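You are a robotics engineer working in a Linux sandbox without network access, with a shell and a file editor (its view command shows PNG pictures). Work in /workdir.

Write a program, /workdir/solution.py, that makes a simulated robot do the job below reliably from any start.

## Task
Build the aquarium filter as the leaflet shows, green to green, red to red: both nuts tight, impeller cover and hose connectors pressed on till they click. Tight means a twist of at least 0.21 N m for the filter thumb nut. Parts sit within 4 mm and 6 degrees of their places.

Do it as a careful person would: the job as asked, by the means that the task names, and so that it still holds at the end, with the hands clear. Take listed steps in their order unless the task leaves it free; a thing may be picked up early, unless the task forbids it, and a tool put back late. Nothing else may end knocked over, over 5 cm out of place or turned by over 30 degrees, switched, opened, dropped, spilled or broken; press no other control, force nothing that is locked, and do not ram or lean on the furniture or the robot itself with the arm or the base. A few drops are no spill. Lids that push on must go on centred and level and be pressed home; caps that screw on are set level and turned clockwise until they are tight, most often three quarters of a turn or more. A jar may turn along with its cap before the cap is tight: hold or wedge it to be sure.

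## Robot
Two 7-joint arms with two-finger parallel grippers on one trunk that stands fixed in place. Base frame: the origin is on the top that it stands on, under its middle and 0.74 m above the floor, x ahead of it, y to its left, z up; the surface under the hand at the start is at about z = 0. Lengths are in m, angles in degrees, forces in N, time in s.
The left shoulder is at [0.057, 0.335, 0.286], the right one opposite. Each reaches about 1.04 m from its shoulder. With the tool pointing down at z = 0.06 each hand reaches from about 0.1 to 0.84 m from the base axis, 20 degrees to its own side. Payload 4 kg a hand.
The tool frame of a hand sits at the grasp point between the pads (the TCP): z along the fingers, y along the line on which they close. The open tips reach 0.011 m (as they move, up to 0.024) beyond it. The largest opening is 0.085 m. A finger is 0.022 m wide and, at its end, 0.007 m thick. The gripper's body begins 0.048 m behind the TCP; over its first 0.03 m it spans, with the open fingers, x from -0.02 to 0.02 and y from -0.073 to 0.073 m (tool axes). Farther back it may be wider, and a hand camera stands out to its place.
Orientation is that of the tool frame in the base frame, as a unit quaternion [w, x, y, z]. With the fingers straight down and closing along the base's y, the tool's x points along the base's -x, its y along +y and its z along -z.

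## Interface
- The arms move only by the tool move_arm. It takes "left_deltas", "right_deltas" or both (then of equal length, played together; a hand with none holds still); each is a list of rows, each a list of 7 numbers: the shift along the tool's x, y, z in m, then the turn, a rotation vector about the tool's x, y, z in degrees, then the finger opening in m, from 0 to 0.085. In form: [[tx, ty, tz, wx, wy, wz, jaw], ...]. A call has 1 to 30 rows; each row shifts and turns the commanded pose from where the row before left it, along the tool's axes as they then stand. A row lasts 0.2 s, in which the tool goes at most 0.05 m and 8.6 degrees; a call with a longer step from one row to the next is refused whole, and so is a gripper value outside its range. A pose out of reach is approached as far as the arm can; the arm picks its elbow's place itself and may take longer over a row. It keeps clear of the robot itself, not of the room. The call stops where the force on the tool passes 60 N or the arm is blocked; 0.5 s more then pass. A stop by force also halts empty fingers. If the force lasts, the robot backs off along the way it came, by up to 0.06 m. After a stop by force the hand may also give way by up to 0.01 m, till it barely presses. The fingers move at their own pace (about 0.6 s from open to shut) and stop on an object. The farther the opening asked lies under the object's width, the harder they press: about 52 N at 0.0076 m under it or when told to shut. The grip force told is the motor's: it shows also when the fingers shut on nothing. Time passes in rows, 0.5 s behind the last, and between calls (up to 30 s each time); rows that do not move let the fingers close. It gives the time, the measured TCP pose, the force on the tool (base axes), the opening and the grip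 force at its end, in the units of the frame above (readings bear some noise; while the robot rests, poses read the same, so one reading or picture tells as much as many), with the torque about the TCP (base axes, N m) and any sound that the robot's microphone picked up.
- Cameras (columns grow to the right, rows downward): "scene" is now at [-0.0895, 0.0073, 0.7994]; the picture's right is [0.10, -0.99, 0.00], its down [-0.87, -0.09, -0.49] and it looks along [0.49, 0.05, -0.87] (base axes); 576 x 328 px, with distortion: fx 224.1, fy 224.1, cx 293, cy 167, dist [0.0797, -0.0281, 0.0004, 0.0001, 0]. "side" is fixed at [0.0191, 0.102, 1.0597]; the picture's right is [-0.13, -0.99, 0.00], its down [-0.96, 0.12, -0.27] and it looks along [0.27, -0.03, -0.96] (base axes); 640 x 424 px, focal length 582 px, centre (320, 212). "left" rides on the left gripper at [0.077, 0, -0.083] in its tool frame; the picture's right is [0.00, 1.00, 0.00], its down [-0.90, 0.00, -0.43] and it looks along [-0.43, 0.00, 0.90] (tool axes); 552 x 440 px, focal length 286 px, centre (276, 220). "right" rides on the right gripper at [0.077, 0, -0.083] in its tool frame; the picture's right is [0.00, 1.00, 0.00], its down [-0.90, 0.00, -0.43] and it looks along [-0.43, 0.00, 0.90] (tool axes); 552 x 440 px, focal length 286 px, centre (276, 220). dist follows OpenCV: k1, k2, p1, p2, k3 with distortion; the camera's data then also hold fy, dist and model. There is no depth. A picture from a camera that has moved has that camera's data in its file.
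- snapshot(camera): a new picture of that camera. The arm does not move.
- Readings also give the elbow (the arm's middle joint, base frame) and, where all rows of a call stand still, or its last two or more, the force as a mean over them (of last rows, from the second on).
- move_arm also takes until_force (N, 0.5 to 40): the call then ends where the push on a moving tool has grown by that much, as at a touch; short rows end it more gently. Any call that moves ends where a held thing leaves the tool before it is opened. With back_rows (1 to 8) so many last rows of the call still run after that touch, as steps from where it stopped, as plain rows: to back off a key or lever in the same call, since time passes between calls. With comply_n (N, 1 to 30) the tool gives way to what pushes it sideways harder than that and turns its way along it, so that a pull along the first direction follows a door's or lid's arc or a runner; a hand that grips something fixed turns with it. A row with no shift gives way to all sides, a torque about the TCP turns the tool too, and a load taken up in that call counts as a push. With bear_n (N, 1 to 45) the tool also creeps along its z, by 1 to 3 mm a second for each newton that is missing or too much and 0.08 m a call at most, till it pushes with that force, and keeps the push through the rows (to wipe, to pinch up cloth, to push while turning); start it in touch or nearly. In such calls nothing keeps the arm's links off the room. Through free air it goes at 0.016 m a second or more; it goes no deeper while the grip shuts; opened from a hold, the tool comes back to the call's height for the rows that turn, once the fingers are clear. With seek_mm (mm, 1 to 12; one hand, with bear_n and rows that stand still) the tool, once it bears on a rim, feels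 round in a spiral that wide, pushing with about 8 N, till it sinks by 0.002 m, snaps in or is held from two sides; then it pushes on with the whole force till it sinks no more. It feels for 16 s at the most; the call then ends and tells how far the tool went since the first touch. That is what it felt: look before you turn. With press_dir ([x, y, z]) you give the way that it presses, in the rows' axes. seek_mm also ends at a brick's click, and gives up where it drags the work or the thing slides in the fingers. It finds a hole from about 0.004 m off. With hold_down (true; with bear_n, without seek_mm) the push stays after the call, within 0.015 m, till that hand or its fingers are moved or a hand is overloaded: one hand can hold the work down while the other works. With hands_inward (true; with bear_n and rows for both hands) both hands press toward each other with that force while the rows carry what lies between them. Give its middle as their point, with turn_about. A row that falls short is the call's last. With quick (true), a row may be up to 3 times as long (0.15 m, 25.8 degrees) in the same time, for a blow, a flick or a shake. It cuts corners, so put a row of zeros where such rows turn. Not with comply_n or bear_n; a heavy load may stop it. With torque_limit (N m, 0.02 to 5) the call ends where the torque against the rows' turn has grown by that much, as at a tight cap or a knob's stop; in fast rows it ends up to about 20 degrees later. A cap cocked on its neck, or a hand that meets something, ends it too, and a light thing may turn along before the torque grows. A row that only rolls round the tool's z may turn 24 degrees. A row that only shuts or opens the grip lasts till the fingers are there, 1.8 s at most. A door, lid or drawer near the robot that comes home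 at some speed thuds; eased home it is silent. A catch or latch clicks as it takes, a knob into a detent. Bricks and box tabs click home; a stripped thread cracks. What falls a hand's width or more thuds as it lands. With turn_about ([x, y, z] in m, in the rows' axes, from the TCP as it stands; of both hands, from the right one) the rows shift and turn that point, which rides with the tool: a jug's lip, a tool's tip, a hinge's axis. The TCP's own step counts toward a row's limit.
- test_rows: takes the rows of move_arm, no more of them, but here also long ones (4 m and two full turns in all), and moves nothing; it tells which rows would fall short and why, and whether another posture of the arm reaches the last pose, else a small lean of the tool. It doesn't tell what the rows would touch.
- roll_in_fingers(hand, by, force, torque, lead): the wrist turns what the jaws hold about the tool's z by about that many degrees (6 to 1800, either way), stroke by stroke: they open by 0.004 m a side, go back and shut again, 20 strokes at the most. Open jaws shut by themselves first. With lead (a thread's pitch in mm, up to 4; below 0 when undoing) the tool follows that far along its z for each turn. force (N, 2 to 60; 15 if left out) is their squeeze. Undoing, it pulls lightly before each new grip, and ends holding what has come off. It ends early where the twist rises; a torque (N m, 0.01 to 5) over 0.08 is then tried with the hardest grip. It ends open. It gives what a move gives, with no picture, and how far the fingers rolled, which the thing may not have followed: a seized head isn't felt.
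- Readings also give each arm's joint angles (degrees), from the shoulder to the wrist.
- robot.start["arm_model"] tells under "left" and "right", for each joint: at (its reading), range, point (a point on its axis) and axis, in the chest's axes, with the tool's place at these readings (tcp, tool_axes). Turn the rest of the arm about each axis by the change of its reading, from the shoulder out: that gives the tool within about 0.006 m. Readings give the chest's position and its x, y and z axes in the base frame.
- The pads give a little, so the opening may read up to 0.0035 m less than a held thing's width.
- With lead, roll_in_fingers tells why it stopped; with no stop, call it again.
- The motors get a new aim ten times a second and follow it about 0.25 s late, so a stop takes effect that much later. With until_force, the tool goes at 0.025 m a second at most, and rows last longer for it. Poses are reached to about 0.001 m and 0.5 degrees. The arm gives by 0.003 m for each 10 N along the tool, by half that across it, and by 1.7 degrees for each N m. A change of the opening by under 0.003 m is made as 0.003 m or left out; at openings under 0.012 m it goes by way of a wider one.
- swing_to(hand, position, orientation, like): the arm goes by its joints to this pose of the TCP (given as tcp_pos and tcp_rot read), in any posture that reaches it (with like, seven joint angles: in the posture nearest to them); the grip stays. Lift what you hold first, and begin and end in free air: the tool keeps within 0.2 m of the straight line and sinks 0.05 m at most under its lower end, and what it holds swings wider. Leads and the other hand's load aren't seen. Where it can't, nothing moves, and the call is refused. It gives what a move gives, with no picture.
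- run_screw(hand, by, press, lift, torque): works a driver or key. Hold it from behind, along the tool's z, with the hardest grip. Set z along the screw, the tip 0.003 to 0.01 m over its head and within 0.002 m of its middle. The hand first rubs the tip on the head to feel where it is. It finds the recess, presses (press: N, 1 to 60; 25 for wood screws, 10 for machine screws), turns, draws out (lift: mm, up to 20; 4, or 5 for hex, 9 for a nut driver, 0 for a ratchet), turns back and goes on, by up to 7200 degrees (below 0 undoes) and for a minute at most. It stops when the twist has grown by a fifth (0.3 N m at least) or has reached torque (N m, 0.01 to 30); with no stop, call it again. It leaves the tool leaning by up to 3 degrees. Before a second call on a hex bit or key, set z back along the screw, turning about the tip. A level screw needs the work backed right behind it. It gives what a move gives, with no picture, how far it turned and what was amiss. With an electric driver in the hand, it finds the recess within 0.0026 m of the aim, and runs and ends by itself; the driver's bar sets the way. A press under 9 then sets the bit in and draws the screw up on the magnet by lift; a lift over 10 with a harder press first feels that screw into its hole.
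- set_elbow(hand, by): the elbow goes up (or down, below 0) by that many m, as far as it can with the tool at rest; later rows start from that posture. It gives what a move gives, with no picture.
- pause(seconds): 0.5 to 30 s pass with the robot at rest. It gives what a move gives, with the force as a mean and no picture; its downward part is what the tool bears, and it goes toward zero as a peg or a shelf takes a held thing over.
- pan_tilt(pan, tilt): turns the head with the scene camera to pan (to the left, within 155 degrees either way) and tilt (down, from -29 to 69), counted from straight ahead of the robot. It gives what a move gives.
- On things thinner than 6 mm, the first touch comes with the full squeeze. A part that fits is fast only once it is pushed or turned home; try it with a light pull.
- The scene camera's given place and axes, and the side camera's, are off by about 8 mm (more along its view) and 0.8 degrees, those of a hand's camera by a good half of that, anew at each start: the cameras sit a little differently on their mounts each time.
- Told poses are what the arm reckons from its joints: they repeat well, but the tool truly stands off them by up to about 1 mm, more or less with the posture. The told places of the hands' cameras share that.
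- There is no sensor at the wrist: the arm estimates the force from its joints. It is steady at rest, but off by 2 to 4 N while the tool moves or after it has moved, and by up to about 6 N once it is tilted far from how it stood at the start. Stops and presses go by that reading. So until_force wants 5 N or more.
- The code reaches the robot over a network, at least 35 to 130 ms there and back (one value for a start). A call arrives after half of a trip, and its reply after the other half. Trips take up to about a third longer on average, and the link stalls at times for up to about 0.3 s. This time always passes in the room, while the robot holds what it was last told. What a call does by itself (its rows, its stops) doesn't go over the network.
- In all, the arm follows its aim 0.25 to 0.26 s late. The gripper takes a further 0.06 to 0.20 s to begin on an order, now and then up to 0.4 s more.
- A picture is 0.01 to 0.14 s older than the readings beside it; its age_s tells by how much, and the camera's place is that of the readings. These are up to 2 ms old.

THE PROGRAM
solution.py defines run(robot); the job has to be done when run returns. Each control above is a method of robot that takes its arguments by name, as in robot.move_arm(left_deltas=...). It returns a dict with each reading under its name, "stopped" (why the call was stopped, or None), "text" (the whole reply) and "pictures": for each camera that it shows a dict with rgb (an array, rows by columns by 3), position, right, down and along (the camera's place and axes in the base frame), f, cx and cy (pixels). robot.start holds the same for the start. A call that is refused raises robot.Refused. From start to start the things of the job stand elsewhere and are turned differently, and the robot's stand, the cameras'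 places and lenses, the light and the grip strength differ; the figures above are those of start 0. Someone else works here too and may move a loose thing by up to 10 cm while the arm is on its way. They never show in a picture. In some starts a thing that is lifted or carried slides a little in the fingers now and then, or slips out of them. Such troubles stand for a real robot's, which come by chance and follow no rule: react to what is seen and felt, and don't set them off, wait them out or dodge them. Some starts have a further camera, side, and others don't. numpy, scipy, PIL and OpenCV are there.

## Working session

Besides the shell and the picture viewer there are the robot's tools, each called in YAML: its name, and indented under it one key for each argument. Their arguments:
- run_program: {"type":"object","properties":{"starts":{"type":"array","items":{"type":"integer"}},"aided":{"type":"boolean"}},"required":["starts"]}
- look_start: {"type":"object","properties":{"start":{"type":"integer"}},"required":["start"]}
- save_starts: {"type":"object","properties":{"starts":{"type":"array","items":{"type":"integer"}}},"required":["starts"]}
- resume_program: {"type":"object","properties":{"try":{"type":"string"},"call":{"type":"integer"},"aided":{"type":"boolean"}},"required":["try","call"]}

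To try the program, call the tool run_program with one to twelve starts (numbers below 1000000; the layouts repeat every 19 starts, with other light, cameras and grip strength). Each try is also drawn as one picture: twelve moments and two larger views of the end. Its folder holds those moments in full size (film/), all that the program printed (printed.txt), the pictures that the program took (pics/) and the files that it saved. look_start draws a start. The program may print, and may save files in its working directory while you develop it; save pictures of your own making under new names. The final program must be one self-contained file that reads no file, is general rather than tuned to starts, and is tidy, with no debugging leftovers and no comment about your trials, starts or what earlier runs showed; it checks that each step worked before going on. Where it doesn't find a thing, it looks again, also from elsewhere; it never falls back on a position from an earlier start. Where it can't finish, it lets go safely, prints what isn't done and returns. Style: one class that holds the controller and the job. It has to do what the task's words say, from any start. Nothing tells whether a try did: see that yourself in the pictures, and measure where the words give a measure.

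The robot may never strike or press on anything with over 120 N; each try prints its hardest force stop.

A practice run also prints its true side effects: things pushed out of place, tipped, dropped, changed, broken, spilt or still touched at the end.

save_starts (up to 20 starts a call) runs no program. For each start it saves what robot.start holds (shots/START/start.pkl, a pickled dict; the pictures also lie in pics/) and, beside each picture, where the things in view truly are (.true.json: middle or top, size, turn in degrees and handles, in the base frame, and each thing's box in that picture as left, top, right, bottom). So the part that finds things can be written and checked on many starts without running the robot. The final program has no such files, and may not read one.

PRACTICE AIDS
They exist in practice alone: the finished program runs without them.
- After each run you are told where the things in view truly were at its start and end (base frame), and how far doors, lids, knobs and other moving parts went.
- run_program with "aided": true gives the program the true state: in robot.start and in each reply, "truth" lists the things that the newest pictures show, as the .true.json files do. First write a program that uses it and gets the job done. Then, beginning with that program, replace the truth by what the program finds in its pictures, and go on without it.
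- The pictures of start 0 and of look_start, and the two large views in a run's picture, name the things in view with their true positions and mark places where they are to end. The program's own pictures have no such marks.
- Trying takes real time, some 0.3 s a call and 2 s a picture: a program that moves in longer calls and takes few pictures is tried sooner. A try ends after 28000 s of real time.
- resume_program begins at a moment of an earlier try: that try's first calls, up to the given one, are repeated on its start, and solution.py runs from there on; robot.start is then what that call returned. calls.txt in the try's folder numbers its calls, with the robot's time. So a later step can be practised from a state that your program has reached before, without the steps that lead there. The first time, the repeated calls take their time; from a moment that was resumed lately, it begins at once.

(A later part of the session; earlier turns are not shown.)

```bash
cd /workdir && cat src/a_geometry.py src/b_models.py
```

```text
import functools
import itertools
import math
from types import SimpleNamespace as Record

import cv2
import numpy as np
from scipy import ndimage
from scipy.linalg import block_diag
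from scipy.spatial.distance import cdist
from scipy.spatial.transform import Rotation

MM = 0.001
X, Y, Z = np.eye(3)


# ---------------------------------------------------------------- poses

def turn(axis, degrees):
    """Pose that turns about an axis through the origin."""
    return pose(rotation=cv2.Rodrigues(np.asarray(axis, float) * math.radians(degrees))[0])


def pose(x=0.0, y=0.0, z=0.0, rotation=None):
    result = np.eye(4)
    result[:3, 3] = x, y, z
    if rotation is not None:
        result[:3, :3] = rotation
    return result


def inverse(frame):
    return pose(*(-frame[:3, 3] @ frame[:3, :3]), frame[:3, :3].T)


def carry(frame, points):
    return np.asarray(points) @ frame[:3, :3].T + frame[:3, 3]


def nudge(twist):
    """Pose for a small shift (m) and rotation vector (rad)."""
    return pose(*twist[:3], cv2.Rodrigues(np.array(twist[3:], float))[0])


def twist_of(frame):
    return np.r_[frame[:3, 3], Rotation.from_matrix(frame[:3, :3]).as_rotvec()]


def adjoint(frame):
    """Matrix that rewrites a twist given in the frame into the axes that the frame is given in."""
    result = np.kron(np.eye(2), frame[:3, :3])
    result[:3, 3:] = np.cross(frame[:3, 3], frame[:3, :3].T).T
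    return result


def gap_between(first, second):
    """Distance (m) and angle (degrees) between two poses."""
    twist = twist_of(inverse(first) @ second)
    return np.linalg.norm(twist[:3]), math.degrees(np.linalg.norm(twist[3:]))


def rows_between(start, goal, count, jaw):
    """Rows that lead the tool straight from one pose to another."""
    twist = twist_of(inverse(start) @ goal)
    return [[*(twist[:3] @ nudge(twist * k / count)[:3, :3] / count).tolist(), *np.degrees(twist[3:] / count).tolist(), jaw]
            for k in range(count)]


def heading(vector):
    return math.degrees(math.atan2(vector[1], vector[0]))


def angle(first, second):
    return math.degrees(math.atan2(np.linalg.norm(np.cross(first, second)), np.dot(first, second)))


# ---------------------------------------------------------------- shapes (sizes in mm)

def span(size):
    return np.array((-size, size) if np.isscalar(size) else size, float) * MM


def block(x, y, z, frame=np.eye(4), drawn=True):
    """Box; each extent is a range or a half size. Only drawn solids lend their edges to a fit."""
    ends = np.array([span(x), span(y), span(z)])
    return Record(frame=frame @ pose(*ends.mean(1)), half=np.diff(ends)[:, 0] / 2, radii=None, drawn=drawn)


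def drum(z, radius, x=0, y=0, drawn=True):
    """Upright cylinder, or cone if two radii are given."""
    radii, ends = np.broadcast_to(np.array(radius, float) * MM, 2), span(z)
    half = np.array([radii.mean(), radii.mean(), (ends[1] - ends[0]) / 2])
    return Record(frame=pose(x * MM, y * MM, ends.mean()), half=half, radii=radii, drawn=drawn)


def ring(z, radius, x=0, y=0):
    """Circle on a level face: the rim of a hole or of a painted disc."""
    return drum((z, z), radius, x, y)


def corners(solid):
    return carry(solid.frame, solid.half * list(itertools.product((-1, 1), repeat=3)))


def outline(solid, step):
    """Points on a solid's edges, each with the normals of the two faces that meet there."""
    rows = []
    if solid.radii is None:
        for along, first, second in ((0, 1, 2), (1, 2, 0), (2, 0, 1)):
            count = max(1, round(2 * solid.half[along] / step))
            places = np.outer((np.arange(count) + 0.5) * 2 / count - 1, np.eye(3)[along])
            for a, b in itertools.product((-1, 1), repeat=2):
                one, other = a * np.eye(3)[first], b * np.eye(3)[second]
                rows += [((place + one + other) * solid.half, one, other) for place in places]
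    else:
        for side, radius in list(zip((-1, 1), solid.radii))[0 if solid.half[2] else 1:]:
            for phi in np.linspace(0, 2 * np.pi, max(12, round(2 * np.pi * radius / step)), endpoint=False):
                out = np.array([math.cos(phi), math.sin(phi), 0])
                rows.append((out * radius + side * solid.half[2] * Z, out, side * Z))
    rows = np.array(rows) @ solid.frame[:3, :3].T
    rows[:, 0] += solid.frame[:3, 3]
    return rows


def shape(*solids, step=2.0):
    """Union of solids with the sampled edges that show on it."""
    bodies = [solid for solid in solids if solid.half[2] > 0]
    made = Record(solids=solids, step=step * MM,
                  frames=np.array([inverse(solid.frame) for solid in bodies]),
                  halves=np.array([solid.half for solid in bodies]),
                  round=np.array([solid.radii is not None for solid in bodies]))
    edges = [np.zeros((0, 3, 3))]
    for solid in solids:
        if solid.drawn:
            rows = outline(solid, made.step)
            if solid.half[2]:
                filled = sum(distance(made, rows[:, 0] + 0.3 * MM * (a * rows[:, 1] + b * rows[:, 2])) < 0
                             for a, b in ((1, 1), (1, -1), (-1, 1)))
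                rows = rows[filled % 2 == 0]
            edges.append(rows)
    made.edges = np.concatenate(edges)
    made.corners = np.concatenate([corners(solid) for solid in bodies])
    return made


def lines(*ends, step=1.5):
    """Shape that consists of bare edges, each given by its two ends."""
    made, edges = shape(block(0.1, 0.1, 0.1), step=step), []
    for start, end in np.array(ends) * MM:
        length = np.linalg.norm(end - start)
        frame = Rotation.align_vectors([(end - start) / length], [Z])[0].as_matrix()
        edges += [(point, frame[:, 0], frame[:, 1]) for point in np.linspace(start, end, round(length / made.step))]
    made.edges = np.array(edges)
    return made


def skin(form, step=6 * MM):
    """Points all over a shape's surface."""
    low, high = form.corners.min(0), form.corners.max(0)
    axes = [np.linspace(a, b, 2 + int((b - a) / step)) for a, b in zip(low, high)]
    points = np.stack(np.meshgrid(*axes), -1).reshape(-1, 3)
    return np.r_[points[np.abs(distance(form, points) + step / 2) < step * 0.51], form.edges[:, 0]]


def in_solids(form, points):
    """Points in the frame of each solid of a shape."""
    return points @ form.frames[:, :3, :3].transpose(0, 2, 1) + form.frames[:, None, :3, 3]


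def distance(form, points):
    """Signed distance of points from a shape."""
    local = np.abs(in_solids(form, points))
    local[form.round, :, 0] = np.hypot(local[form.round, :, 0], local[form.round, :, 1])
    local[form.round, :, 1] = -1
    beyond = local - form.halves[:, None]
    return (np.linalg.norm(np.maximum(beyond, 0), axis=2) + np.minimum(beyond.max(2), 0)).min(0)


def hidden(form, points, eye, swell):
    """Which points the shape, swollen by so much, hides from the eye."""
    start = in_solids(form, points)
    way = in_solids(form, eye[None]) - start + 1e-12
    half = np.maximum(form.halves + swell, 1e-6)[:, None]
    one, other = (-half - start) / way, (half - start) / way
    enter, leave = np.minimum(one, other), np.maximum(one, other)
    flat, drift = start[form.round, :, :2], way[form.round, :, :2]
    a, b = (drift ** 2).sum(2), (flat * drift).sum(2)
    root = np.sqrt(np.maximum(b ** 2 - a * ((flat ** 2).sum(2) - half[form.round, :, 0] ** 2), 0))
    enter[form.round, :, 0], leave[form.round, :, 0] = (-b - root) / a, (-b + root) / a
    return (np.maximum(enter.max(2), 0) < np.minimum(leave.min(2), 1)).any(0)


def edges_from(form, eye):
    """Edge points and their face normals that show from the eye, the sides of round solids included."""
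    edges = [form.edges]
    for solid in form.solids:
        if solid.drawn and solid.radii is not None and solid.half[2] > form.step / 2:
            local = eye - solid.frame[:3, 3]
            spread = math.acos(min(1.0, solid.half[0] / (math.hypot(*local[:2]) + 1e-9)))
            count = max(1, round(2 * solid.half[2] / form.step))
            share = (np.arange(count)[:, None] + 0.5) / count
            for phi in math.atan2(local[1], local[0]) + np.array([-spread, spread]):
                out = np.array([math.cos(phi), math.sin(phi), 0])
                low, high = (out * solid.radii[:, None] + np.outer((-1, 1), Z) * solid.half[2])
                points = solid.frame[:3, 3] + low + share * (high - low)
                normals = np.broadcast_to([out, np.cross(Z, out)], (count, 2, 3))
                edges.append(np.concatenate([points[:, None], normals], 1))
    edges = np.concatenate(edges)
    return edges[~hidden(form, edges[:, 0], eye, -0.25 * MM)]


EDGE_CONTRAST = 8.0
VIEW_SLACK = 0.5
ELBOW_SWINGS = np.tile(np.arange(-60, 61, 10), 2)
LEVEL = np.eye(4)
DOWN = pose(rotation=np.diag([-1.0, 1.0, -1.0]))
HANDS = ('left', 'right')
OTHER = {'left': 'right', 'right': 'left'}
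PARKING = {'left': pose(0.15, 0.72, 0.42) @ turn(Z, -105) @ DOWN, 'right': pose(0.15, -0.72, 0.42) @ turn(Z, 105) @ DOWN}
OPEN = 0.085
BITE = 0.008
MOUNT = pose(0.077, 0, -0.083) @ turn(Y, -25.48) @ turn(Z, 90)
MOUNT_DOUBT = np.diag([0.003, 0.003, 0.007, *np.radians([0.4] * 3)])
ARM_RADIUS = 0.058
TRAVEL_HEIGHT = 0.2
SURVEY_HEIGHT = 0.42
SURVEY = [(0.25, 0.65, 180), (0.35, 0.7, -90), (0.3, 0.45, 0), (0.3, 0.38, 180), (0.55, 0.45, 180), (0.55, 0.12, 180),
          (0.25, 0.12, 180), (0.35, 0, 90), (0.25, 0.12, 0)]
GIVE = 0.0003
RIM = 0.07
SNAP_ON = ('cover', 'red connector', 'green connector')
PITCH = 2
THREAD = 1700
TIGHT = 0.3
TRIES = 9
KNOWN, WOOD, DARK, PALE, RED, ORANGE, YELLOW, GREEN, TEAL, BLUE = 2 ** np.arange(10)
WOOD_COLOUR = np.array([205, 160, 95], np.float32)
CELL = 0.004
MAP_CORNER, MAP_SIZE = np.array([-0.16, -0.96]), (240, 480)


def fingertip(gap):
    """How far the fingertips reach beyond the TCP at an opening."""
    return math.sqrt(0.0575 ** 2 - (gap / 2 - 0.0057) ** 2) - 0.033


CASE = shape(block((-119, -100), 45, (0, 70)), block((100, 119), 45, (0, 70)),
             block(100, (-45, -41), (0, 70)), block(100, (41, 45), (0, 70)), block(100, 41, (0, 6), drawn=False),
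             block((41, 100), 41, (6, 60)), drum((60, 68), 19.5, 71), ring(68, 16.5, 71),
             drum((70, 120), 3, -110), drum((70, 120), 3, 110),
             *[block((x - 1.5, x + 1.5), y, (6, 68)) for x in (-56.4, -48.2, -2.7, 5.5) for y in ((-41, -37.3), (37.3, 41))], step=3)
LID = shape(block(119, 45, (0, 36)), block(21.5, 6, (36, 55.5)), *[s for x in (-58, 58) for s in
            (drum((36, 47.5), 7.1, x), ring(36.7, 17.4, x), ring(47.5, 4.4, x))], ring(36, 4.1, -110), ring(36, 4.1, 110), step=3)
FOAM = shape(block(18.9, 38.9, (0.3, 89.3)), step=3)
CARBON = shape(block(15.2, 39.3, (0, 90)), step=3)
GRID = shape(block(2, 40, (0, 90)), step=3)
STAND = shape(block(65, 48, (0, 5)), drum((5, 22), 10.4, 45), ring(22, 8, 45),
              *[block((x - 1.5, x + 1.5), 35, (5, 26), drawn=False) for x in (-54.5, -45.5, -9.5, -0.5)], step=3)
COVER = shape(drum((0, 20.5), 22), drum((20.5, 33), 8), ring(33, 5.3), ring(0, 19.8))
NUT = shape(drum((0, 4), 8), drum((4, 17), 13.75), ring(0, 3.5), ring(17, 3.5), step=1.5)
IMPELLER = shape(drum((0, 28), 7), drum((28, 30), 14.5), drum((30, 43), 4.9),
                 *[block(14.3, 1, (30, 43), turn(Z, a)) for a in (0, 60, 120)], step=1.5)
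CONNECTOR = shape(drum((0, 22), 11.8), drum((22, 24.5), (11.8, 9), drawn=False), ring(0, 7.7), drum((24.5, 42), 6.7, drawn=False),
                  drum((42, 48), (7.6, 6.3), drawn=False), drum((29, 42), 7.6), ring(48, 6.3), ring(48, 4.7), step=1.5)


PADS = lines(*[((x0, side * y0, z0), (x1, side * y1, z1)) for side in (-1, 1) for x0, y0, z0, x1, y1, z1 in (
    (-11, 43.05, -25, -11, 43.05, 4), (-5, 43.05, 10.9, 5, 43.05, 10.9), (11, 44.3, -25, 11, 44.3, 5),
    (11, 49.55, -25, 11, 49.55, -5), (11, 45, -26.9, 11, 49, -26.9))])


@functools.lru_cache
def gripper(gap, whole=False):
    """The fingers and their linkage at an opening; whole, also the camera and the wrist."""
    tip, side = fingertip(gap) / MM, gap / 2 / MM
    boxes = [(11, (side, side + 7), (tip - 38, tip)), (8, (side + 7, side + 11), (tip - 40, tip - 9)),
             (19, (side + 2, side + 17), (tip - 60, tip - 39)), (14, (side, side + 30), (tip - 60, tip - 46))]
    solids = [block(x, sorted(way * np.array(y)), z, drawn=False) for x, y, z in boxes for way in (-1, 1)]
    solids += [block(20, 73 - share * (42.5 - side), (-100, tip - depth), drawn=False)
               for depth, share in ((58, 0.68), (70, 0.48), (82, 0.3))]
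    solids += [block(32, 42, (-140, -64), drawn=False)]
    if whole:
        solids += [block((30, 97), 18, (-108, -66), drawn=False), block((30, 84), 47, (-168, -125), drawn=False),
                   block(40, 42, (-140, -76), drawn=False), drum((-350, -120), 49, drawn=False)]
    return shape(*solids)
```

```bash
cd /workdir && cat src/c_fit.py src/d_find.py src/e_arm.py
```

```text
# ---------------------------------------------------------------- fitting shapes to pictures

def project(view, points):
    local = carry(inverse(view.frame), points)
    depth = np.maximum(local[..., 2:], 1e-4)
    return local[..., :2] / depth * view.focal + view.centre


def sample(image, pixels, outside=0.0):
    """Bilinear values of an image at an array of (column, row) places."""
    flat = pixels.reshape(-1, pixels.shape[-2], 2).astype(np.float32)
    values = cv2.remap(image, flat, None, cv2.INTER_LINEAR, borderValue=(outside,) * 3)
    return values.reshape(pixels.shape[:-1] + image.shape[2:])


def visible(view, points):
    """Which points lie inside the picture with nothing known in front of them."""
    pixels, eye, middle = project(view, points), view.frame[:3, 3], points.mean(0)
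    shown = ((pixels > 4) & (pixels < 2 * view.centre - 4)).all(1)
    sight = np.linspace(eye, middle, 30)
    for form, frame in view.hiders:
        back = inverse(frame)
        near = carry(back, sight)
        apart = np.maximum(form.corners.min(0) - near, near - form.corners.max(0)).max(1).min()
        if shown.any() and apart < np.ptp(points, axis=0).max():
            shown[shown] = ~hidden(form, carry(back, points[shown]), carry(back, eye), 0.5 * MM)
    return shown


def probe(form, frame, view, reach):
    """Looks across each visible edge of a posed shape for edges in the picture.

    Gives how far (pixels) each edge point moves across its edge for a twist of the shape in its own
    frame, and for each half pixel up to the reach the weight and exact offset of a picture edge.
    A crease between two faces in view often shows no contrast, so it has half the share of an outline.
    """
    to_camera = inverse(view.frame) @ frame
    edges = edges_from(form, inverse(to_camera)[:3, 3])
    edges = edges[visible(view, carry(frame, edges[:, 0]))]
    if not len(edges):
        return None
    pixels, local = project(view, carry(frame, edges[:, 0])), carry(to_camera, edges[:, 0])
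    lens = np.concatenate([np.broadcast_to(np.eye(2), (len(local), 2, 2)), -local[:, :2, None] / local[:, 2:, None]], 2)
    lens = lens * view.focal / local[:, 2:, None] @ to_camera[:3, :3]
    along = (lens @ np.cross(edges[:, 1], edges[:, 2])[..., None])[..., 0]
    length = np.linalg.norm(along, axis=1, keepdims=True) + 1e-9
    along /= length
    across = along[:, ::-1] * (1, -1)
    shift = np.einsum('ni,nij->nj', across, lens)
    crease = np.einsum('nij,nj->ni', edges[:, 1:] @ to_camera[:3, :3].T, local).max(1) < -0.03 * local[:, 2]
    offsets = np.arange(-reach - 1, reach + 1.1, 0.5)
    line = pixels[:, None] + offsets[:, None] * across[:, None]
    profile = sum(sample(view.image, line + step * along[:, None]) for step in (-1, 0, 1)) / 3
    slope = np.linalg.norm(profile[:, 2:] - profile[:, :-2], axis=2)
    before, here, after = slope[:, :-2], slope[:, 1:-1], slope[:, 2:]
    peak = (here > before) & (here >= after)
    exact = offsets[2:-2] + np.where(peak, 0.25 * (before - after) / np.minimum(before + after - 2 * here, -1e-6), 0)
    return Record(moves=np.c_[shift, np.cross(edges[:, 0], shift)], across=across, offset=exact, pixels=pixels,
                  weight=peak * here ** 2 / (here ** 2 + EDGE_CONTRAST ** 2),
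                  share=np.minimum(1, length[:, 0] * form.step / 3) * np.where(crease, 0.5, 1))


def search(probed, moves, reach):
    """Step, in units of its own spread, that lays the most edge points on picture edges."""
    rng = np.random.default_rng(0)
    pick = rng.permutation(len(moves))[:500]
    moves, share, weight = np.float32(moves[pick]), probed.share[pick], np.float32(probed.weight[pick])

    def rate(steps, blur):
        bell = np.exp(-0.5 * (np.arange(-8, 9) / 2 / blur) ** 2, dtype=np.float32)
        padded = np.pad(weight, ((0, 0), (8, 8)))
        field = np.max([value * padded[:, k:k + weight.shape[1]] for k, value in enumerate(bell)], 0)
        field[:, [0, -1]] = field.mean()
        bins = np.clip(2 * (np.float32(steps) @ moves.T + reach) + 0.5, 0, field.shape[1] - 1).astype(np.int32)
        return field[np.arange(len(moves)), bins] @ share / share.sum() - 0.004 * (steps ** 2).sum(-1)

    steps, seeds = 1.2 * rng.normal(size=(2500, moves.shape[1])), []
    steps = steps[np.argsort(-rate(steps, 1.8))]
    while len(seeds) < 12 and len(steps):
        seeds.append(steps[0])
        steps = steps[np.linalg.norm((steps - steps[0]) * np.std(moves, 0), axis=1) > 1.5]
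    best = np.array(seeds)
    for blur, size in ((1.4, 0.35), (1.0, 0.17), (0.7, 0.08)):
        trials = best[:, None] + size * rng.normal(size=(len(best), 80, moves.shape[1]))
        trials[:, 0] = best
        scores = rate(trials, blur)
        best = trials[np.arange(len(best)), scores.argmax(1)]
    return best[scores.max(1).argmax()]


def settle(moves, probed, so_far, widths):
    """Least squares step to the nearest picture edges, and how well each edge point then agrees."""
    step, so_far = np.zeros(moves.shape[1]), np.pad(so_far, (0, moves.shape[1] - len(so_far)))
    for width in widths:
        near = probed.weight * np.exp(-0.5 * ((probed.offset - (moves @ step)[:, None]) / width) ** 2)
        total = near.sum(1)
        weight = probed.share * total / (total + 0.15)
        aim = (near * probed.offset).sum(1) / (total + 1e-9)
        step = np.linalg.solve((moves.T * weight) @ moves + np.eye(len(step)), moves.T @ (weight * aim) - so_far)
    return step, near.max(1)


def merge(probes):
    return Record(**{key: np.concatenate([getattr(one, key) for one in probes])
                     for key in ('moves', 'offset', 'weight', 'share')})


def fit(form, frame, views, freedom, reach=12):
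    """Moves a shape onto its edges in the views, which may each be a little off the others.

    The rows of freedom are the twists, in the shape's frame, that it may make, each as large as it is unsure.
    Gives the pose, the share of the edges that agree, and how many edge points were in view.
    """
    so_far = np.zeros(len(freedom))
    for widths in (None, (1.5, 1.2, 1.0), (1.0, 0.8, 0.7, 0.7)):
        placed = frame @ nudge(so_far @ freedom)
        probes = list(filter(None, (probe(form, placed, view, 4 if widths else reach) for view in views)))
        if not probes:
            return Record(frame=frame, score=0.0, count=0)
        probed = merge(probes)
        moves = probed.moves @ freedom.T
        if widths:
            slack = VIEW_SLACK * (len(probes) > 1) * block_diag(*[one.across for one in probes])
            step, agree = settle(np.c_[moves, slack], probed, so_far, widths)
        else:
            step = search(probed, moves, reach)
        so_far = so_far + step[:len(so_far)]
    return Record(frame=frame @ nudge(so_far @ freedom), score=agree @ probed.share / probed.share.sum(), count=probed.share.sum())


def loose(frame, shift, spin, lift=0.0, tip=0.0):
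    """Freedom of a thing on a level top: shift and lift in m, spin and tip in degrees."""
    sizes = np.array([shift, shift, lift, *np.radians([tip, tip, spin])])
    return (np.kron(np.eye(2), frame[:3, :3]) * sizes[:, None])[sizes > 0]


# ---------------------------------------------------------------- finding things by their colours

def table_balance(images):
    """Gains that bring the table, which fills most of the pictures, to its usual colour."""
    pixels = np.concatenate([image[::4, ::4].reshape(-1, 3) for image in images])
    hue, strength, value = cv2.cvtColor(pixels[None] / 255, cv2.COLOR_RGB2HSV)[0].T
    return WOOD_COLOUR / np.median(pixels[(abs(hue - 35) < 12) & (abs(strength - 0.55) < 0.25) & (value > 0.25)], 0)


def colours_in(image):
    """The class of each pixel of a balanced picture."""
    hue, strength, value = cv2.split(cv2.cvtColor(cv2.GaussianBlur(image, (0, 0), 0.6) / 255, cv2.COLOR_RGB2HSV))
    table = np.quantile(np.r_[hue[(abs(hue - 36) < 12) & (strength > 0.35) & (value > 0.3)], [35] * 500], 0.3)
    vivid = strength + 0.42 * value
    rules = ((DARK, value < 0.2),
             (BLUE, (abs(hue - 212) < 17) & (strength > 0.55) & (strength * value > 0.22)),
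             (GREEN, (abs(hue - 122) < 30) & (strength > 0.4)),
             (TEAL, (abs(hue - 168) < 20) & (strength > 0.2)),
             (RED, (abs(hue - 188) > 175) & (strength > 0.4)),
             (ORANGE, (strength > 0.5) & (hue < np.where(vivid > 1.1, 33, 26))),
             (YELLOW, (hue > table + 5) & (hue < 65) & (vivid > 0.93)),
             (WOOD, (abs(hue - 40) < 20) & (strength > np.maximum(0.3, 0.8 - value / 2))),
             (DARK, value < 0.37))
    return np.select([rule for _, rule in rules], [colour for colour, _ in rules], PALE).astype(np.uint16)


def silhouette(view, form, frame):
    """Which pixels a posed shape covers."""
    mask = np.zeros(view.image.shape[:2], np.uint8)
    for solid in form.solids:
        points = carry(frame, outline(solid, 0.01)[:, 0] if solid.radii is not None else corners(solid))
        if (carry(inverse(view.frame), points)[:, 2] > 0.005).all():
            cv2.fillConvexPoly(mask, cv2.convexHull(np.rint(project(view, points)).astype(np.int32)), 1)
    return mask


def grown(mask, pixels):
    return cv2.dilate(mask.astype(np.uint8), np.ones((2 * pixels + 1,) * 2, np.uint8)) > 0


def level_map(view, values, height):
    """What a picture shows of a level plane, on the grid of the table's map; zero where it shows nothing."""
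    plane = np.array([[CELL, 0, MAP_CORNER[0]], [0, CELL, MAP_CORNER[1]], [0, 0, height], [0, 0, 1]])
    lens = np.array([[view.focal, 0, view.centre[0]], [0, view.focal, view.centre[1]], [0, 0, 1]])
    homography = lens @ (inverse(view.frame) @ plane)[:3]
    ahead = np.add.outer(np.arange(MAP_SIZE[1]) * homography[2, 1], np.arange(MAP_SIZE[0]) * homography[2, 0])
    flags = cv2.INTER_NEAREST | cv2.WARP_INVERSE_MAP
    return cv2.warpPerspective(values, homography, MAP_SIZE, flags=flags) * (ahead + homography[2, 2] > 0)


def count_views(views, colours, height):
    """For each cell of a level plane, how many views show one of the colours there, and how many show it at all."""
    shown = np.array([level_map(view, view.colours, height) for view in views])
    return ((shown & colours) > 0).sum(0), (shown > KNOWN).sum(0)


def guesses(sort, rest, views):
    """Poses at which cuts through a resting part lie on its colours while the space round them does not."""
    reach, cuts = round(sort.size / CELL) + 4, []
    for colours, points in sort.marks:
        points = carry(rest, points)
        for height in np.quantile(points[:, 2], (0.15, 0.85)):
            cut = np.zeros((2 * reach + 1,) * 2, np.float32)
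            near = np.rint(16 * (points[np.abs(points[:, 2] - height) < 0.006, :2] / CELL + reach))
            cv2.fillConvexPoly(cut, cv2.convexHull(near.astype(np.int32)), 1, shift=4)
            around = grown(cut, 3) & ~grown(cut, 1)
            hits, seen = count_views(views, colours, height)
            cuts.append((np.float32(hits / (seen + 0.5)), np.float32(cut / cut.sum() - 0.7 * around / around.sum())))
    yaws = range(0, 360, 10 if reach < 20 else 6)
    turns = [cv2.getRotationMatrix2D((reach, reach), -yaw, 1) for yaw in yaws]
    scores = np.array([sum(cv2.filter2D(votes, -1, cv2.warpAffine(cut, turned, cut.shape)) for votes, cut in cuts)
                       for turned in turns]) / len(cuts)
    best = scores.max(0)
    peaks = np.argwhere((best == cv2.dilate(best, np.ones((7, 7)))) & (best > 0.2))
    for row, column in sorted(peaks, key=lambda peak: -best[tuple(peak)])[:6]:
        place = pose(*MAP_CORNER + CELL * np.array([column, row])) @ turn(Z, yaws[scores[:, row, column].argmax()])
        yield best[row, column], place @ rest
        if len(sort.twins) == 1 or sort.round and abs(rest[2, 2]) < 0.9:
            yield best[row, column], place @ turn(Z, 180) @ rest


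def colours_at(view, points):
    """The colours that a view shows at points; zero where they are out of sight."""
    pixels = project(view, points)[None].astype(np.float32)
    return cv2.remap(view.colours, pixels, None, cv2.INTER_NEAREST)[0] * visible(view, points)


def views_on(sort, frame, views):
    """The views that show a posed part best, and the largest share of it that any of them shows."""
    points = carry(frame, sort.skin[::1 + len(sort.skin) // 40])
    shares = np.array([(colours_at(view, points) > KNOWN).mean() for view in views])
    worth = shares / [np.linalg.norm(view.frame[:3, 3] - frame[:3, 3]) for view in views]
    return [views[k] for k in np.argsort(-worth)[:5] if worth[k] >= 0.3 * worth.max()], shares.max()


def fill(sort, frame, views):
    """Share of a posed part and of its marks that the views show in the right colours."""
    shares = []
    for colours, points in sort.marks:
        inner = carry(frame, 0.8 * points[::1 + len(points) // 150] + 0.2 * points.mean(0))
        shown = np.concatenate([colours_at(view, inner) for view in views])
        shaded = colours | DARK if colours & PALE else colours
        shares.append((((shown & shaded) > 0).sum() + 3) / ((shown > KNOWN).sum() + 4))
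    return np.mean(shares)


def match(sort, frame, views, freedom, reach=12):
    """Fits a part near a pose on the views that show it best, and tells whether it is there."""
    views = views_on(sort, frame, views)[0]
    found = fit(sort.form, frame, views, freedom, reach)
    found.fill = fill(sort, found.frame, views)
    found.there = found.score > 0.42 and found.fill > 0.5
    found.worth = found.score + found.fill / 2
    return found


def play(sort, frame, shift, lift=0.0):
    """Freedom of a part to shift, to turn by as much as moves its outline that far, and to lean unless it stands flat."""
    spin = 0 if sort.round and abs(frame[2, 2]) > 0.9 else math.degrees(shift / sort.size)
    return loose(frame, shift, spin, lift, 0.05 if frame[2, 2] > 0.9 and frame[2, 3] < 0.003 else 1.5)


def best_of(matches):
    return max((found for found in matches if found.there), key=lambda found: found.worth, default=None)


def halo(sort, frame, views):
    """Share of the space round a posed part that the views show in the part's colours."""
    masks = [silhouette(view, sort.form, frame) for view in views]
    around = np.concatenate([view.colours[grown(mask, 6) & ~grown(mask, 2)] for view, mask in zip(views, masks)])
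    return ((around & sort.colours) > 0).sum() / ((around > 0).sum() + 1)


def hunt(sort, views, likely=()):
    """Looks for a part at the likely poses, and then all over the views in any way that it can lie."""
    def shown(frames):
        matches = [match(sort, frame, views, play(sort, frame, 0.004), 8) for frame in frames]
        return [found for found in matches if found.there and views_on(sort, found.frame, views)[1] > 0.15]

    found = best_of(shown(likely))
    if found and found.score > 0.55:
        return found
    ranked = sorted(((2 * score + fill(sort, frame, views_on(sort, frame, views)[0]), frame)
                     for rest in sort.rests for score, frame in guesses(sort, rest, views)), key=lambda guess: -guess[0])
    others = [other for other in shown(frame for _, frame in ranked[:10])
              if halo(sort, other.frame, views_on(sort, other.frame, views)[0]) < 0.45]
    return best_of(others + [found] if found else others)


def blank_out(view, balls):
    """Marks what the balls cover in a view as not shown."""
    local = carry(inverse(view.frame), balls[:, :3])
    for pixel, place, radius in zip(project(view, balls[:, :3]), local, balls[:, 3]):
        if place[2] > 0.12:
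            size = view.focal * radius * np.linalg.norm(place) / place[2] ** 2
            cv2.circle(view.colours, np.rint(pixel).astype(int).tolist(), round(size), 0, -1)


def wipe(views, sort, frame):
    """Marks a part as known in the views, so that it is not found again."""
    for view in views:
        view.colours[grown(silhouette(view, sort.form, frame), 2) & (view.colours > 0)] = KNOWN
        view.hiders.append((sort.form, frame))


def leftovers(views):
    """Balls on the surface of all else that stands on the table ahead of the robot and shows in the views."""
    heights, solid = np.arange(0.008, 0.3, 2 * CELL), []
    support = np.broadcast_to(MAP_CORNER[0] + CELL * np.arange(MAP_SIZE[0]) > 0, MAP_SIZE[::-1])
    for level, height in enumerate(heights):
        wood, seen = count_views(views, WOOD | YELLOW, height)
        free = wood + (height > 0.04) * count_views(views, KNOWN, height)[0]
        filled = (seen - wood >= 2) & (free <= 0.25 * (seen - wood))
        solid.append(support & (cv2.morphologyEx(np.uint8(filled), cv2.MORPH_OPEN, np.ones((3, 3))) > 0))
        support = grown(solid[-1], level % 2)
    solid = np.array(solid)[:, ::2, ::2]
    level, row, column = np.nonzero(solid & ~ndimage.binary_erosion(solid, border_value=1))
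    return np.c_[MAP_CORNER + 2 * CELL * np.c_[column, row], heights[level], np.full(len(level), CELL)]


def table_spots(views, feet):
    """Places that are surely on the table: among its things, or close by them where the views show bare wood."""
    hull = cv2.convexHull(np.float32(feet)[:, :2].copy())
    wood, seen = count_views(views, WOOD, 0)
    bare = cv2.blur(np.float32(wood > 0.5 * seen + 0.5), (31, 31))
    places = itertools.product(np.arange(0.1, 0.6, 0.03), np.arange(-0.8, 0.8, 0.03))
    return np.array([place for place in places
                     if cv2.pointPolygonTest(hull, place, True) > (-0.13 if bare[map_cells(np.array(place))] > 0.9 else 0)])


# ---------------------------------------------------------------- arm kinematics

def spins(axis, degrees):
    """Rotation matrices about one axis for an array of angles."""
    cross = np.cross(np.eye(3), axis)
    radians = np.radians(degrees)[..., None, None]
    return np.eye(3) + np.sin(radians) * cross + (1 - np.cos(radians)) * (cross @ cross)


def arm_chain(model, chest):
    """The told arm model, stretched out to zero joint angles."""
    back, axes, points = np.eye(4), [], []
    for axis, point, reading in zip(model['axis'], model['point'], model['at']):
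        axes.append(back[:3, :3] @ axis / np.linalg.norm(axis))
        points.append(carry(back, np.add(point, chest)))
        back = pose(*points[-1]) @ turn(axes[-1], -reading) @ pose(*-points[-1]) @ back
    tool = back @ pose(*np.add(model['tcp'], chest), np.transpose(model['tool_axes']))
    return Record(axes=np.array(axes), points=np.array(points), tool=tool, limits=np.array(model['range']))


def forward(chain, joints):
    """Tool poses and the places of the joints for an array of joint angles."""
    rotation = np.eye(3)
    places = [np.broadcast_to(chain.points[0], joints.shape[:-1] + (3,))]
    for k, link in enumerate(np.diff(np.r_[chain.points, [chain.tool[:3, 3]]], axis=0)):
        rotation = rotation @ spins(chain.axes[k], joints[..., k])
        places.append(places[-1] + rotation @ link)
    tools = np.zeros(joints.shape[:-1] + (4, 4))
    tools[..., :3, :3], tools[..., :3, 3], tools[..., 3, 3] = rotation @ chain.tool[:3, :3], places[-1], 1
    return tools, np.stack(places[:-1], -2)


def postures(chain, tools):
    """Joint angles for each tool pose, each swing of the elbow and both bends of the shoulder.

    Also gives how many degrees each posture keeps from the joints' limits (below zero: out of reach).
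    """
    tools = np.asarray(tools)[:, None]
    shoulder = np.r_[chain.points[0, :2], chain.points[1, 2]]
    upper, lower, hand = np.diff(np.r_[chain.points[1::2, 2], chain.tool[2, 3]])
    swing, bend = np.radians(ELBOW_SWINGS)[:, None], np.repeat((1, -1), len(ELBOW_SWINGS) // 2)
    aim = tools[..., :3, 3] + 0 * swing
    for _ in range(3):
        line = aim - hand * tools[..., :3, 2] - shoulder
        reach = np.linalg.norm(line, axis=-1, keepdims=True)
        unit = line / reach
        side = np.cross(unit, Z)
        side /= np.linalg.norm(side, axis=-1, keepdims=True) + 1e-9
        lean = np.clip((upper ** 2 + reach ** 2 - lower ** 2) / (2 * upper * reach), -1, 1)
        elbow = lean * unit + np.sqrt(1 - lean ** 2) * (np.cos(swing) * np.cross(side, unit) + np.sin(swing) * side)
        rotation, joints = np.eye(3), []
        for k, way, sign in ((0, elbow, bend), (2, line - upper * elbow, 1), (4, tools[..., :3, 2], 1)):
            way = (way[..., None, :] @ rotation)[..., 0, :]
            fall = np.cross(chain.axes[k + 1], Z)
            joints.append(np.degrees(np.arctan2(sign * (way @ np.cross(chain.axes[k], fall)), sign * (way @ fall))))
            joints.append(sign * np.degrees(np.arctan2(np.hypot(way[..., 0], way[..., 1]), way[..., 2])))
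            rotation = rotation @ spins(chain.axes[k], joints[-2]) @ spins(chain.axes[k + 1], joints[-1])
        way = (tools[..., None, :3, 0] @ rotation)[..., 0, :]
        joints.append(np.degrees(np.arctan2(way @ np.cross(chain.axes[6], chain.tool[:3, 0]), way @ chain.tool[:3, 0])))
        joints = np.stack(joints, -1)
        miss = tools[..., :3, 3] - forward(chain, joints)[0][..., :3, 3]
        aim = aim + miss
    room = np.minimum(joints - chain.limits[:, 0], chain.limits[:, 1] - joints)
    room[..., 3] = np.minimum(room[..., 3], joints[..., 3] - 20)
    return joints, np.where(np.linalg.norm(miss, axis=-1) < 0.01, room.min(-1), -1)
```

```bash
cd /workdir && cat src/f_parts.py
```

```text
# ---------------------------------------------------------------- the parts and their places

def grips(width, tip, squeeze, leans, yaws=(0,), fits=True, base=LEVEL):
    """Ways to hold a part, each with the tool's pose in the part's frame.

    The fingers close on the width, by squeeze more than that, and reach down to the height tip over the base (all in
    mm). They lean about the line on which they close. With a grip that fits, the part can go into the filter.
    """
    made = []
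    for yaw, lean in itertools.product(yaws, sorted({sign * lean for lean in leans for sign in (1, -1)})):
        corner = BITE * abs(math.cos(math.radians(lean))) + 11 * MM * abs(math.sin(math.radians(lean)))
        pinch = base @ turn(Z, yaw) @ pose(z=tip * MM + corner) @ turn(Y, lean)
        made.append(Record(frame=pinch @ pose(z=fingertip(width * MM) - BITE) @ DOWN, width=width * MM,
                           squeeze=squeeze * MM, lean=abs(lean), fits=fits, rough=False))
    return made


def rough_grips(part):
    """Grips from all round on a part however it lies. It may shift in them, so they only serve to move it."""
    made = []
    for yaw in range(0, 180, 15):
        points = carry(turn(Z, -yaw) @ part.frame, part.sort.skin)
        low, high = points.min(0), points.max(0)
        base = inverse(part.frame) @ turn(Z, yaw) @ pose(*(low + high)[:2] / 2, max(low[2], high[2] - 0.03))
        width = round((high - low)[1] / MM)
        if width * MM < OPEN - 0.008:
            made += grips(width, 3, width, (0, 20, 40), (0, 180), False, base)
    return [Record(**{**vars(grip), 'rough': True}) for grip in made]


def overturned(middle):
    return pose(z=2 * middle[2]) @ turn(Y, 180)


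def kind(form, colours, marks=(), tilts=(LEVEL,), yaws=(0,), holds=(), entry=0):
    """A sort of part: how it looks, how it can lie, and how it is held.

    Marks are colours with the shapes that show them. Turned by the yaws it looks the same, and a plain box does so
    upside down too. Entry is how far (mm) over its seat it first meets the filter.
    """
    rim = np.concatenate([outline(solid, 0.002)[:, 0] for solid in form.solids])
    middle, upright = (rim.min(0) + rim.max(0)) / 2, [turn(Z, yaw) for yaw in yaws]
    twins = upright + [twin @ overturned(middle) for twin in upright if len(form.solids) == 1]
    rests = [pose(*-carry(tilt, middle)[:2], -carry(tilt, rim)[:, 2].min()) @ tilt for tilt in tilts]
    return Record(form=form, skin=skin(form), middle=middle, size=np.linalg.norm((rim - middle), axis=1).max(),
                  colours=colours, marks=[(shown, skin(mark)) for shown, mark in ((colours, form), *marks)], rests=rests,
                  upright=upright, twins=twins, round=len(yaws) > 6, grips=holds, entry=entry * MM)


def with_part(sort, part, seat):
    """The filter's kind once a part sits in it."""
    added = [Record(**{**vars(solid), 'frame': seat @ solid.frame}) for solid in part.form.solids]
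    return kind(shape(*sort.form.solids, *added, step=3), sort.colours)


def medium(form, colours, thickness, squeeze):
    return kind(form, colours, tilts=(LEVEL, turn(Y, 90), turn(X, 90)), yaws=(0, 180), entry=90,
                holds=grips(78.7, 70, squeeze, (0, 15, 30, 45)) + grips(78.7, 60, squeeze, (60, 90), fits=False)
                + grips(thickness, 65, min(squeeze, 10), (0, 30, 45, 60, 90), [90], False))


def lid_grips():
    """The lid would hide the case from a camera that leans over it, so such grips only serve to move it."""
    holds = grips(43, 38, 7, (0, 15, 30, 45), (90, 270))
    for grip in holds:
        grip.fits = grip.frame[2, 0] < 0.01
    return holds


def connector(colours, mark):
    by_barbs, by_socket = grips(15, 26, 6, [0]), grips(23.6, 1.5, 4, (20, 40, 50, 60, 80, 100, 120), fits=False)
    by_ends = grips(48, -6, 4, (0, 15), (90, 270), False, pose(z=24 * MM) @ turn(Y, 90))
    return kind(CONNECTOR, colours, [(mark, CONNECTOR)], (LEVEL, turn(Y, 101)), ALL_ROUND, by_barbs + by_socket + by_ends, 11)


ALL_ROUND = range(0, 360, 30)
TUMBLING = (20, 35, 45, 55, 75, 90, 105, 120, 135)
KINDS = {
    'case': kind(CASE, PALE | DARK | ORANGE | BLUE | RED | GREEN,
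                 holds=[grip for y in (-43, 43) for grip in grips(4, 52, 4, (0, 20), (0, 180), False, pose(-25 * MM, y * MM))]),
    'lid': kind(LID, DARK | RED | GREEN, [(RED, shape(drum((36, 38), 16, 58))), (GREEN, shape(drum((36, 38), 16, -58)))],
                (LEVEL, turn(X, 90), turn(X, -90)), holds=lid_grips(), entry=50),
    'carbon cartridge': medium(CARBON, ORANGE, 30.4, 3),
    'blue foam': medium(FOAM, BLUE, 38.8, 20),
    'black foam': medium(FOAM, DARK, 38.8, 20),
    'stand': kind(STAND, TEAL | PALE | DARK, [(TEAL, shape(block((5, 65), 48, (0, 5))))]),
    'grid': kind(GRID, PALE | DARK, tilts=[turn(Y, 90)], yaws=(0, 180), holds=grips(80, 70, 3, (0, 15, 30, 45)), entry=64),
    'cover': kind(COVER, PALE, tilts=[turn(Y, tilt) for tilt in (0, 90, 138, 180)], yaws=ALL_ROUND, entry=15,
                  holds=grips(16, 21.5, 6, [0]) + grips(44, 1.5, 4, TUMBLING, fits=False)),
    'nut': kind(NUT, PALE, tilts=[turn(Y, tilt) for tilt in (0, 90, 180)], yaws=ALL_ROUND, entry=14,
                holds=grips(27, 4, 4, [0]) + grips(27, 1.5, 4, TUMBLING, fits=False)),
    'impeller': kind(IMPELLER, YELLOW | DARK, [(YELLOW, shape(drum((28, 43), 12)))],
                     [turn(Y, tilt) for tilt in (0, 76, 180)], range(0, 360, 60),
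                     grips(26, 36, 2.5, [0]) + grips(28, 20, 5, TUMBLING, fits=False)
                     + grips(14, 1.5, 4, (75, 90, 105), fits=False), entry=36),
    'red connector': connector(RED | ORANGE, RED),
    'green connector': connector(GREEN, GREEN),
}
STAND_SLOTS = (pose(-5 * MM, 0, 5 * MM), pose(-50 * MM, 0, 5 * MM))
LEAFLET = [('impeller', 71, 32.5), ('cover', 71, 60.5), ('grid', 1.4, 6), ('grid', -52.3, 6), ('carbon cartridge', 24, 6),
           ('blue foam', -25.4, 6), ('black foam', -77.7, 6), ('lid', 0, 70), ('nut', 110, 106), ('nut', -110, 106),
           ('red connector', 58, 106.7), ('green connector', -58, 106.7)]


def near_by(sort, frame, views, shift):
    """Fits a standing part that should be within the shift of a pose, but may have been pushed farther."""
    close = match(sort, frame, views, play(sort, frame, shift, 0.0006))
    starts = [pose(*0.012 * np.array(step)) @ frame for step in itertools.product((-1, 0, 1), repeat=2)]
    rough = max((match(sort, start, views, play(sort, start, 0.005), 24) for start in starts), key=lambda found: found.worth)
    far = match(sort, rough.frame, views, play(sort, rough.frame, 0.001, 0.0006))
    return far if far.worth > close.worth + 0.05 and far.count > 0.8 * close.count else close


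def in_fingers(load, views, slides, swivels):
    """Fits a held part, starting from slides along the fingers and swivels between them; small changes are preferred."""
    sort, tool = load.part.sort, views[0].tool
    if sort.form is FOAM:
        half = np.where(np.abs(load.hold[1, :3]) > 0.7, views[0].gap / 2, FOAM.halves[0]) / MM
        sort = Record(**{**vars(sort), 'form': shape(block(*half, pose(*sort.middle)), step=3)})
    pinch, fits = pose(z=fingertip(load.grip.width) - BITE), []
    before = inverse(pinch) @ load.hold
    for slide, swivel in itertools.product(slides, swivels):
        start = pose(z=slide) @ turn(Y, swivel) @ before
        freedom = np.diag([0.002, 0.0002, 0.002, *np.radians([0.3, 2.5, 0.5])]) @ adjoint(inverse(start)).T
        found = fit(sort.form, tool @ pinch @ start, views, freedom, 14)
        shift, turned = gap_between(tool @ pinch, found.frame @ inverse(before))
        found.fill = fill(sort, found.frame, views)
        found.worth = found.score + (found.fill - halo(sort, found.frame, views)) / 3 - 3 * shift - turned / 250
        fits.append(found)
    return max(fits, key=lambda found: found.worth)


def in_seat(sort, seat, views):
    """Fits a part at all heights at which it can stick over its seat; the seat itself is preferred."""
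    fits = []
    for height in np.arange(0, sort.entry + 0.008, 0.005):
        start = raised(seat, height)
        fits.append(match(sort, start, views, play(sort, start, 0.0004 if sort.round else 0.001, 0.0012), 8))
        fits[-1].worth -= 0.1 * (fits[-1].frame[2, 3] > seat[2, 3] + 0.003)
    return best_of(fits)


def raised(frame, height):
    return pose(z=height) @ frame


def at_height(frame, height):
    return raised(frame, height - frame[2, 3])


def beads(points, radius):
    """Balls (x, y, z, radius) strung closely along a line through the points."""
    string = np.concatenate([np.linspace(a, b, 2 + int(np.linalg.norm(np.subtract(b, a)) / 0.02))
                             for a, b in itertools.pairwise(points)])
    return np.c_[string, np.full(len(string), radius)]


def balls_on(part):
    return np.pad(carry(part.frame, part.sort.skin), ((0, 0), (0, 1)))


def mast(pan):
    """Balls that fill the mast: its foot, the plate on that, and the leaning pole, which turn with the head."""
    plate, pole = carry(turn(Z, pan), [[(-0.11, 0, 0.1), (0.055, 0, 0.1)], [(0, 0, 0.1), (-0.12, 0, 0.8)]])
    return np.r_[beads([0 * Z, 0.03 * Z], 0.049), beads([0.05 * Z, 0.08 * Z], 0.038), beads(plate, 0.028), beads(pole, 0.025)]


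def clearance(form, frames, balls):
    """How far the shape keeps from the balls, at each of its poses."""
    if not len(frames):
        return np.zeros(0)
    swept = np.concatenate([carry(frame, form.corners) for frame in frames])
    for axis in (1, 0, 2):
        balls = balls[abs(balls[:, axis] - np.clip(balls[:, axis], swept[:, axis].min(), swept[:, axis].max())) < balls[:, 3] + 0.04]
    low, high, gaps = form.corners.min(0), form.corners.max(0), []
    for frame in frames:
        local = carry(inverse(frame), balls[:, :3])
        near = (np.maximum(low - local, local - high).max(1) - balls[:, 3]) < 0.04
        gaps.append((distance(form, local[near]) - balls[near, 3]).min(initial=0.04))
    return np.array(gaps)


def map_cells(points):
    """Rows and columns of the table's map under the points."""
    cells = np.clip((points[..., :2] - MAP_CORNER) / CELL, 0, np.subtract(MAP_SIZE, 1)).astype(int)
    return cells[..., 1], cells[..., 0]


def relief(balls, berth):
    """Map of how high the balls reach within a berth round each cell."""
    tops = np.zeros(MAP_SIZE[::-1], np.float32)
    np.maximum.at(tops, map_cells(balls), balls[:, 2] + balls[:, 3])
    return cv2.dilate(tops, cv2.getStructuringElement(cv2.MORPH_ELLIPSE, (2 * round(berth / CELL) + 1,) * 2))


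def arc(start, goal, bulge, yaw):
    """Poses at height zero on a bulging way from one pose to another, turning by the yaw about the vertical."""
    way = (goal - start)[:2, 3]
    aside = bulge * np.array([-way[1], way[0]]) / (np.linalg.norm(way) + 1e-9)
    facing = pose(rotation=start[:3, :3])
    tipping = twist_of(inverse(turn(Z, yaw) @ facing) @ pose(rotation=goal[:3, :3]))
    count = int(np.clip(max((np.linalg.norm(way) + abs(bulge)) / 0.022, gap_between(start, goal)[1] / 7, abs(yaw) / 7), 2, 26))
    return [pose(*start[:2, 3] + share * way + 4 * share * (1 - share) * aside) @ turn(Z, share * yaw) @ facing
            @ nudge(share * tipping) for share in np.linspace(0, 1, count + 1)]


def lowest(form, frame):
    return carry(frame, form.corners)[:, 2].min()


def points_down(tool):
    """Whether a tool pose reaches down steeply enough, with its fingers closing along a level line."""
    return tool[2, 2] < -0.42 and abs(tool[2, 1]) < 0.25
```

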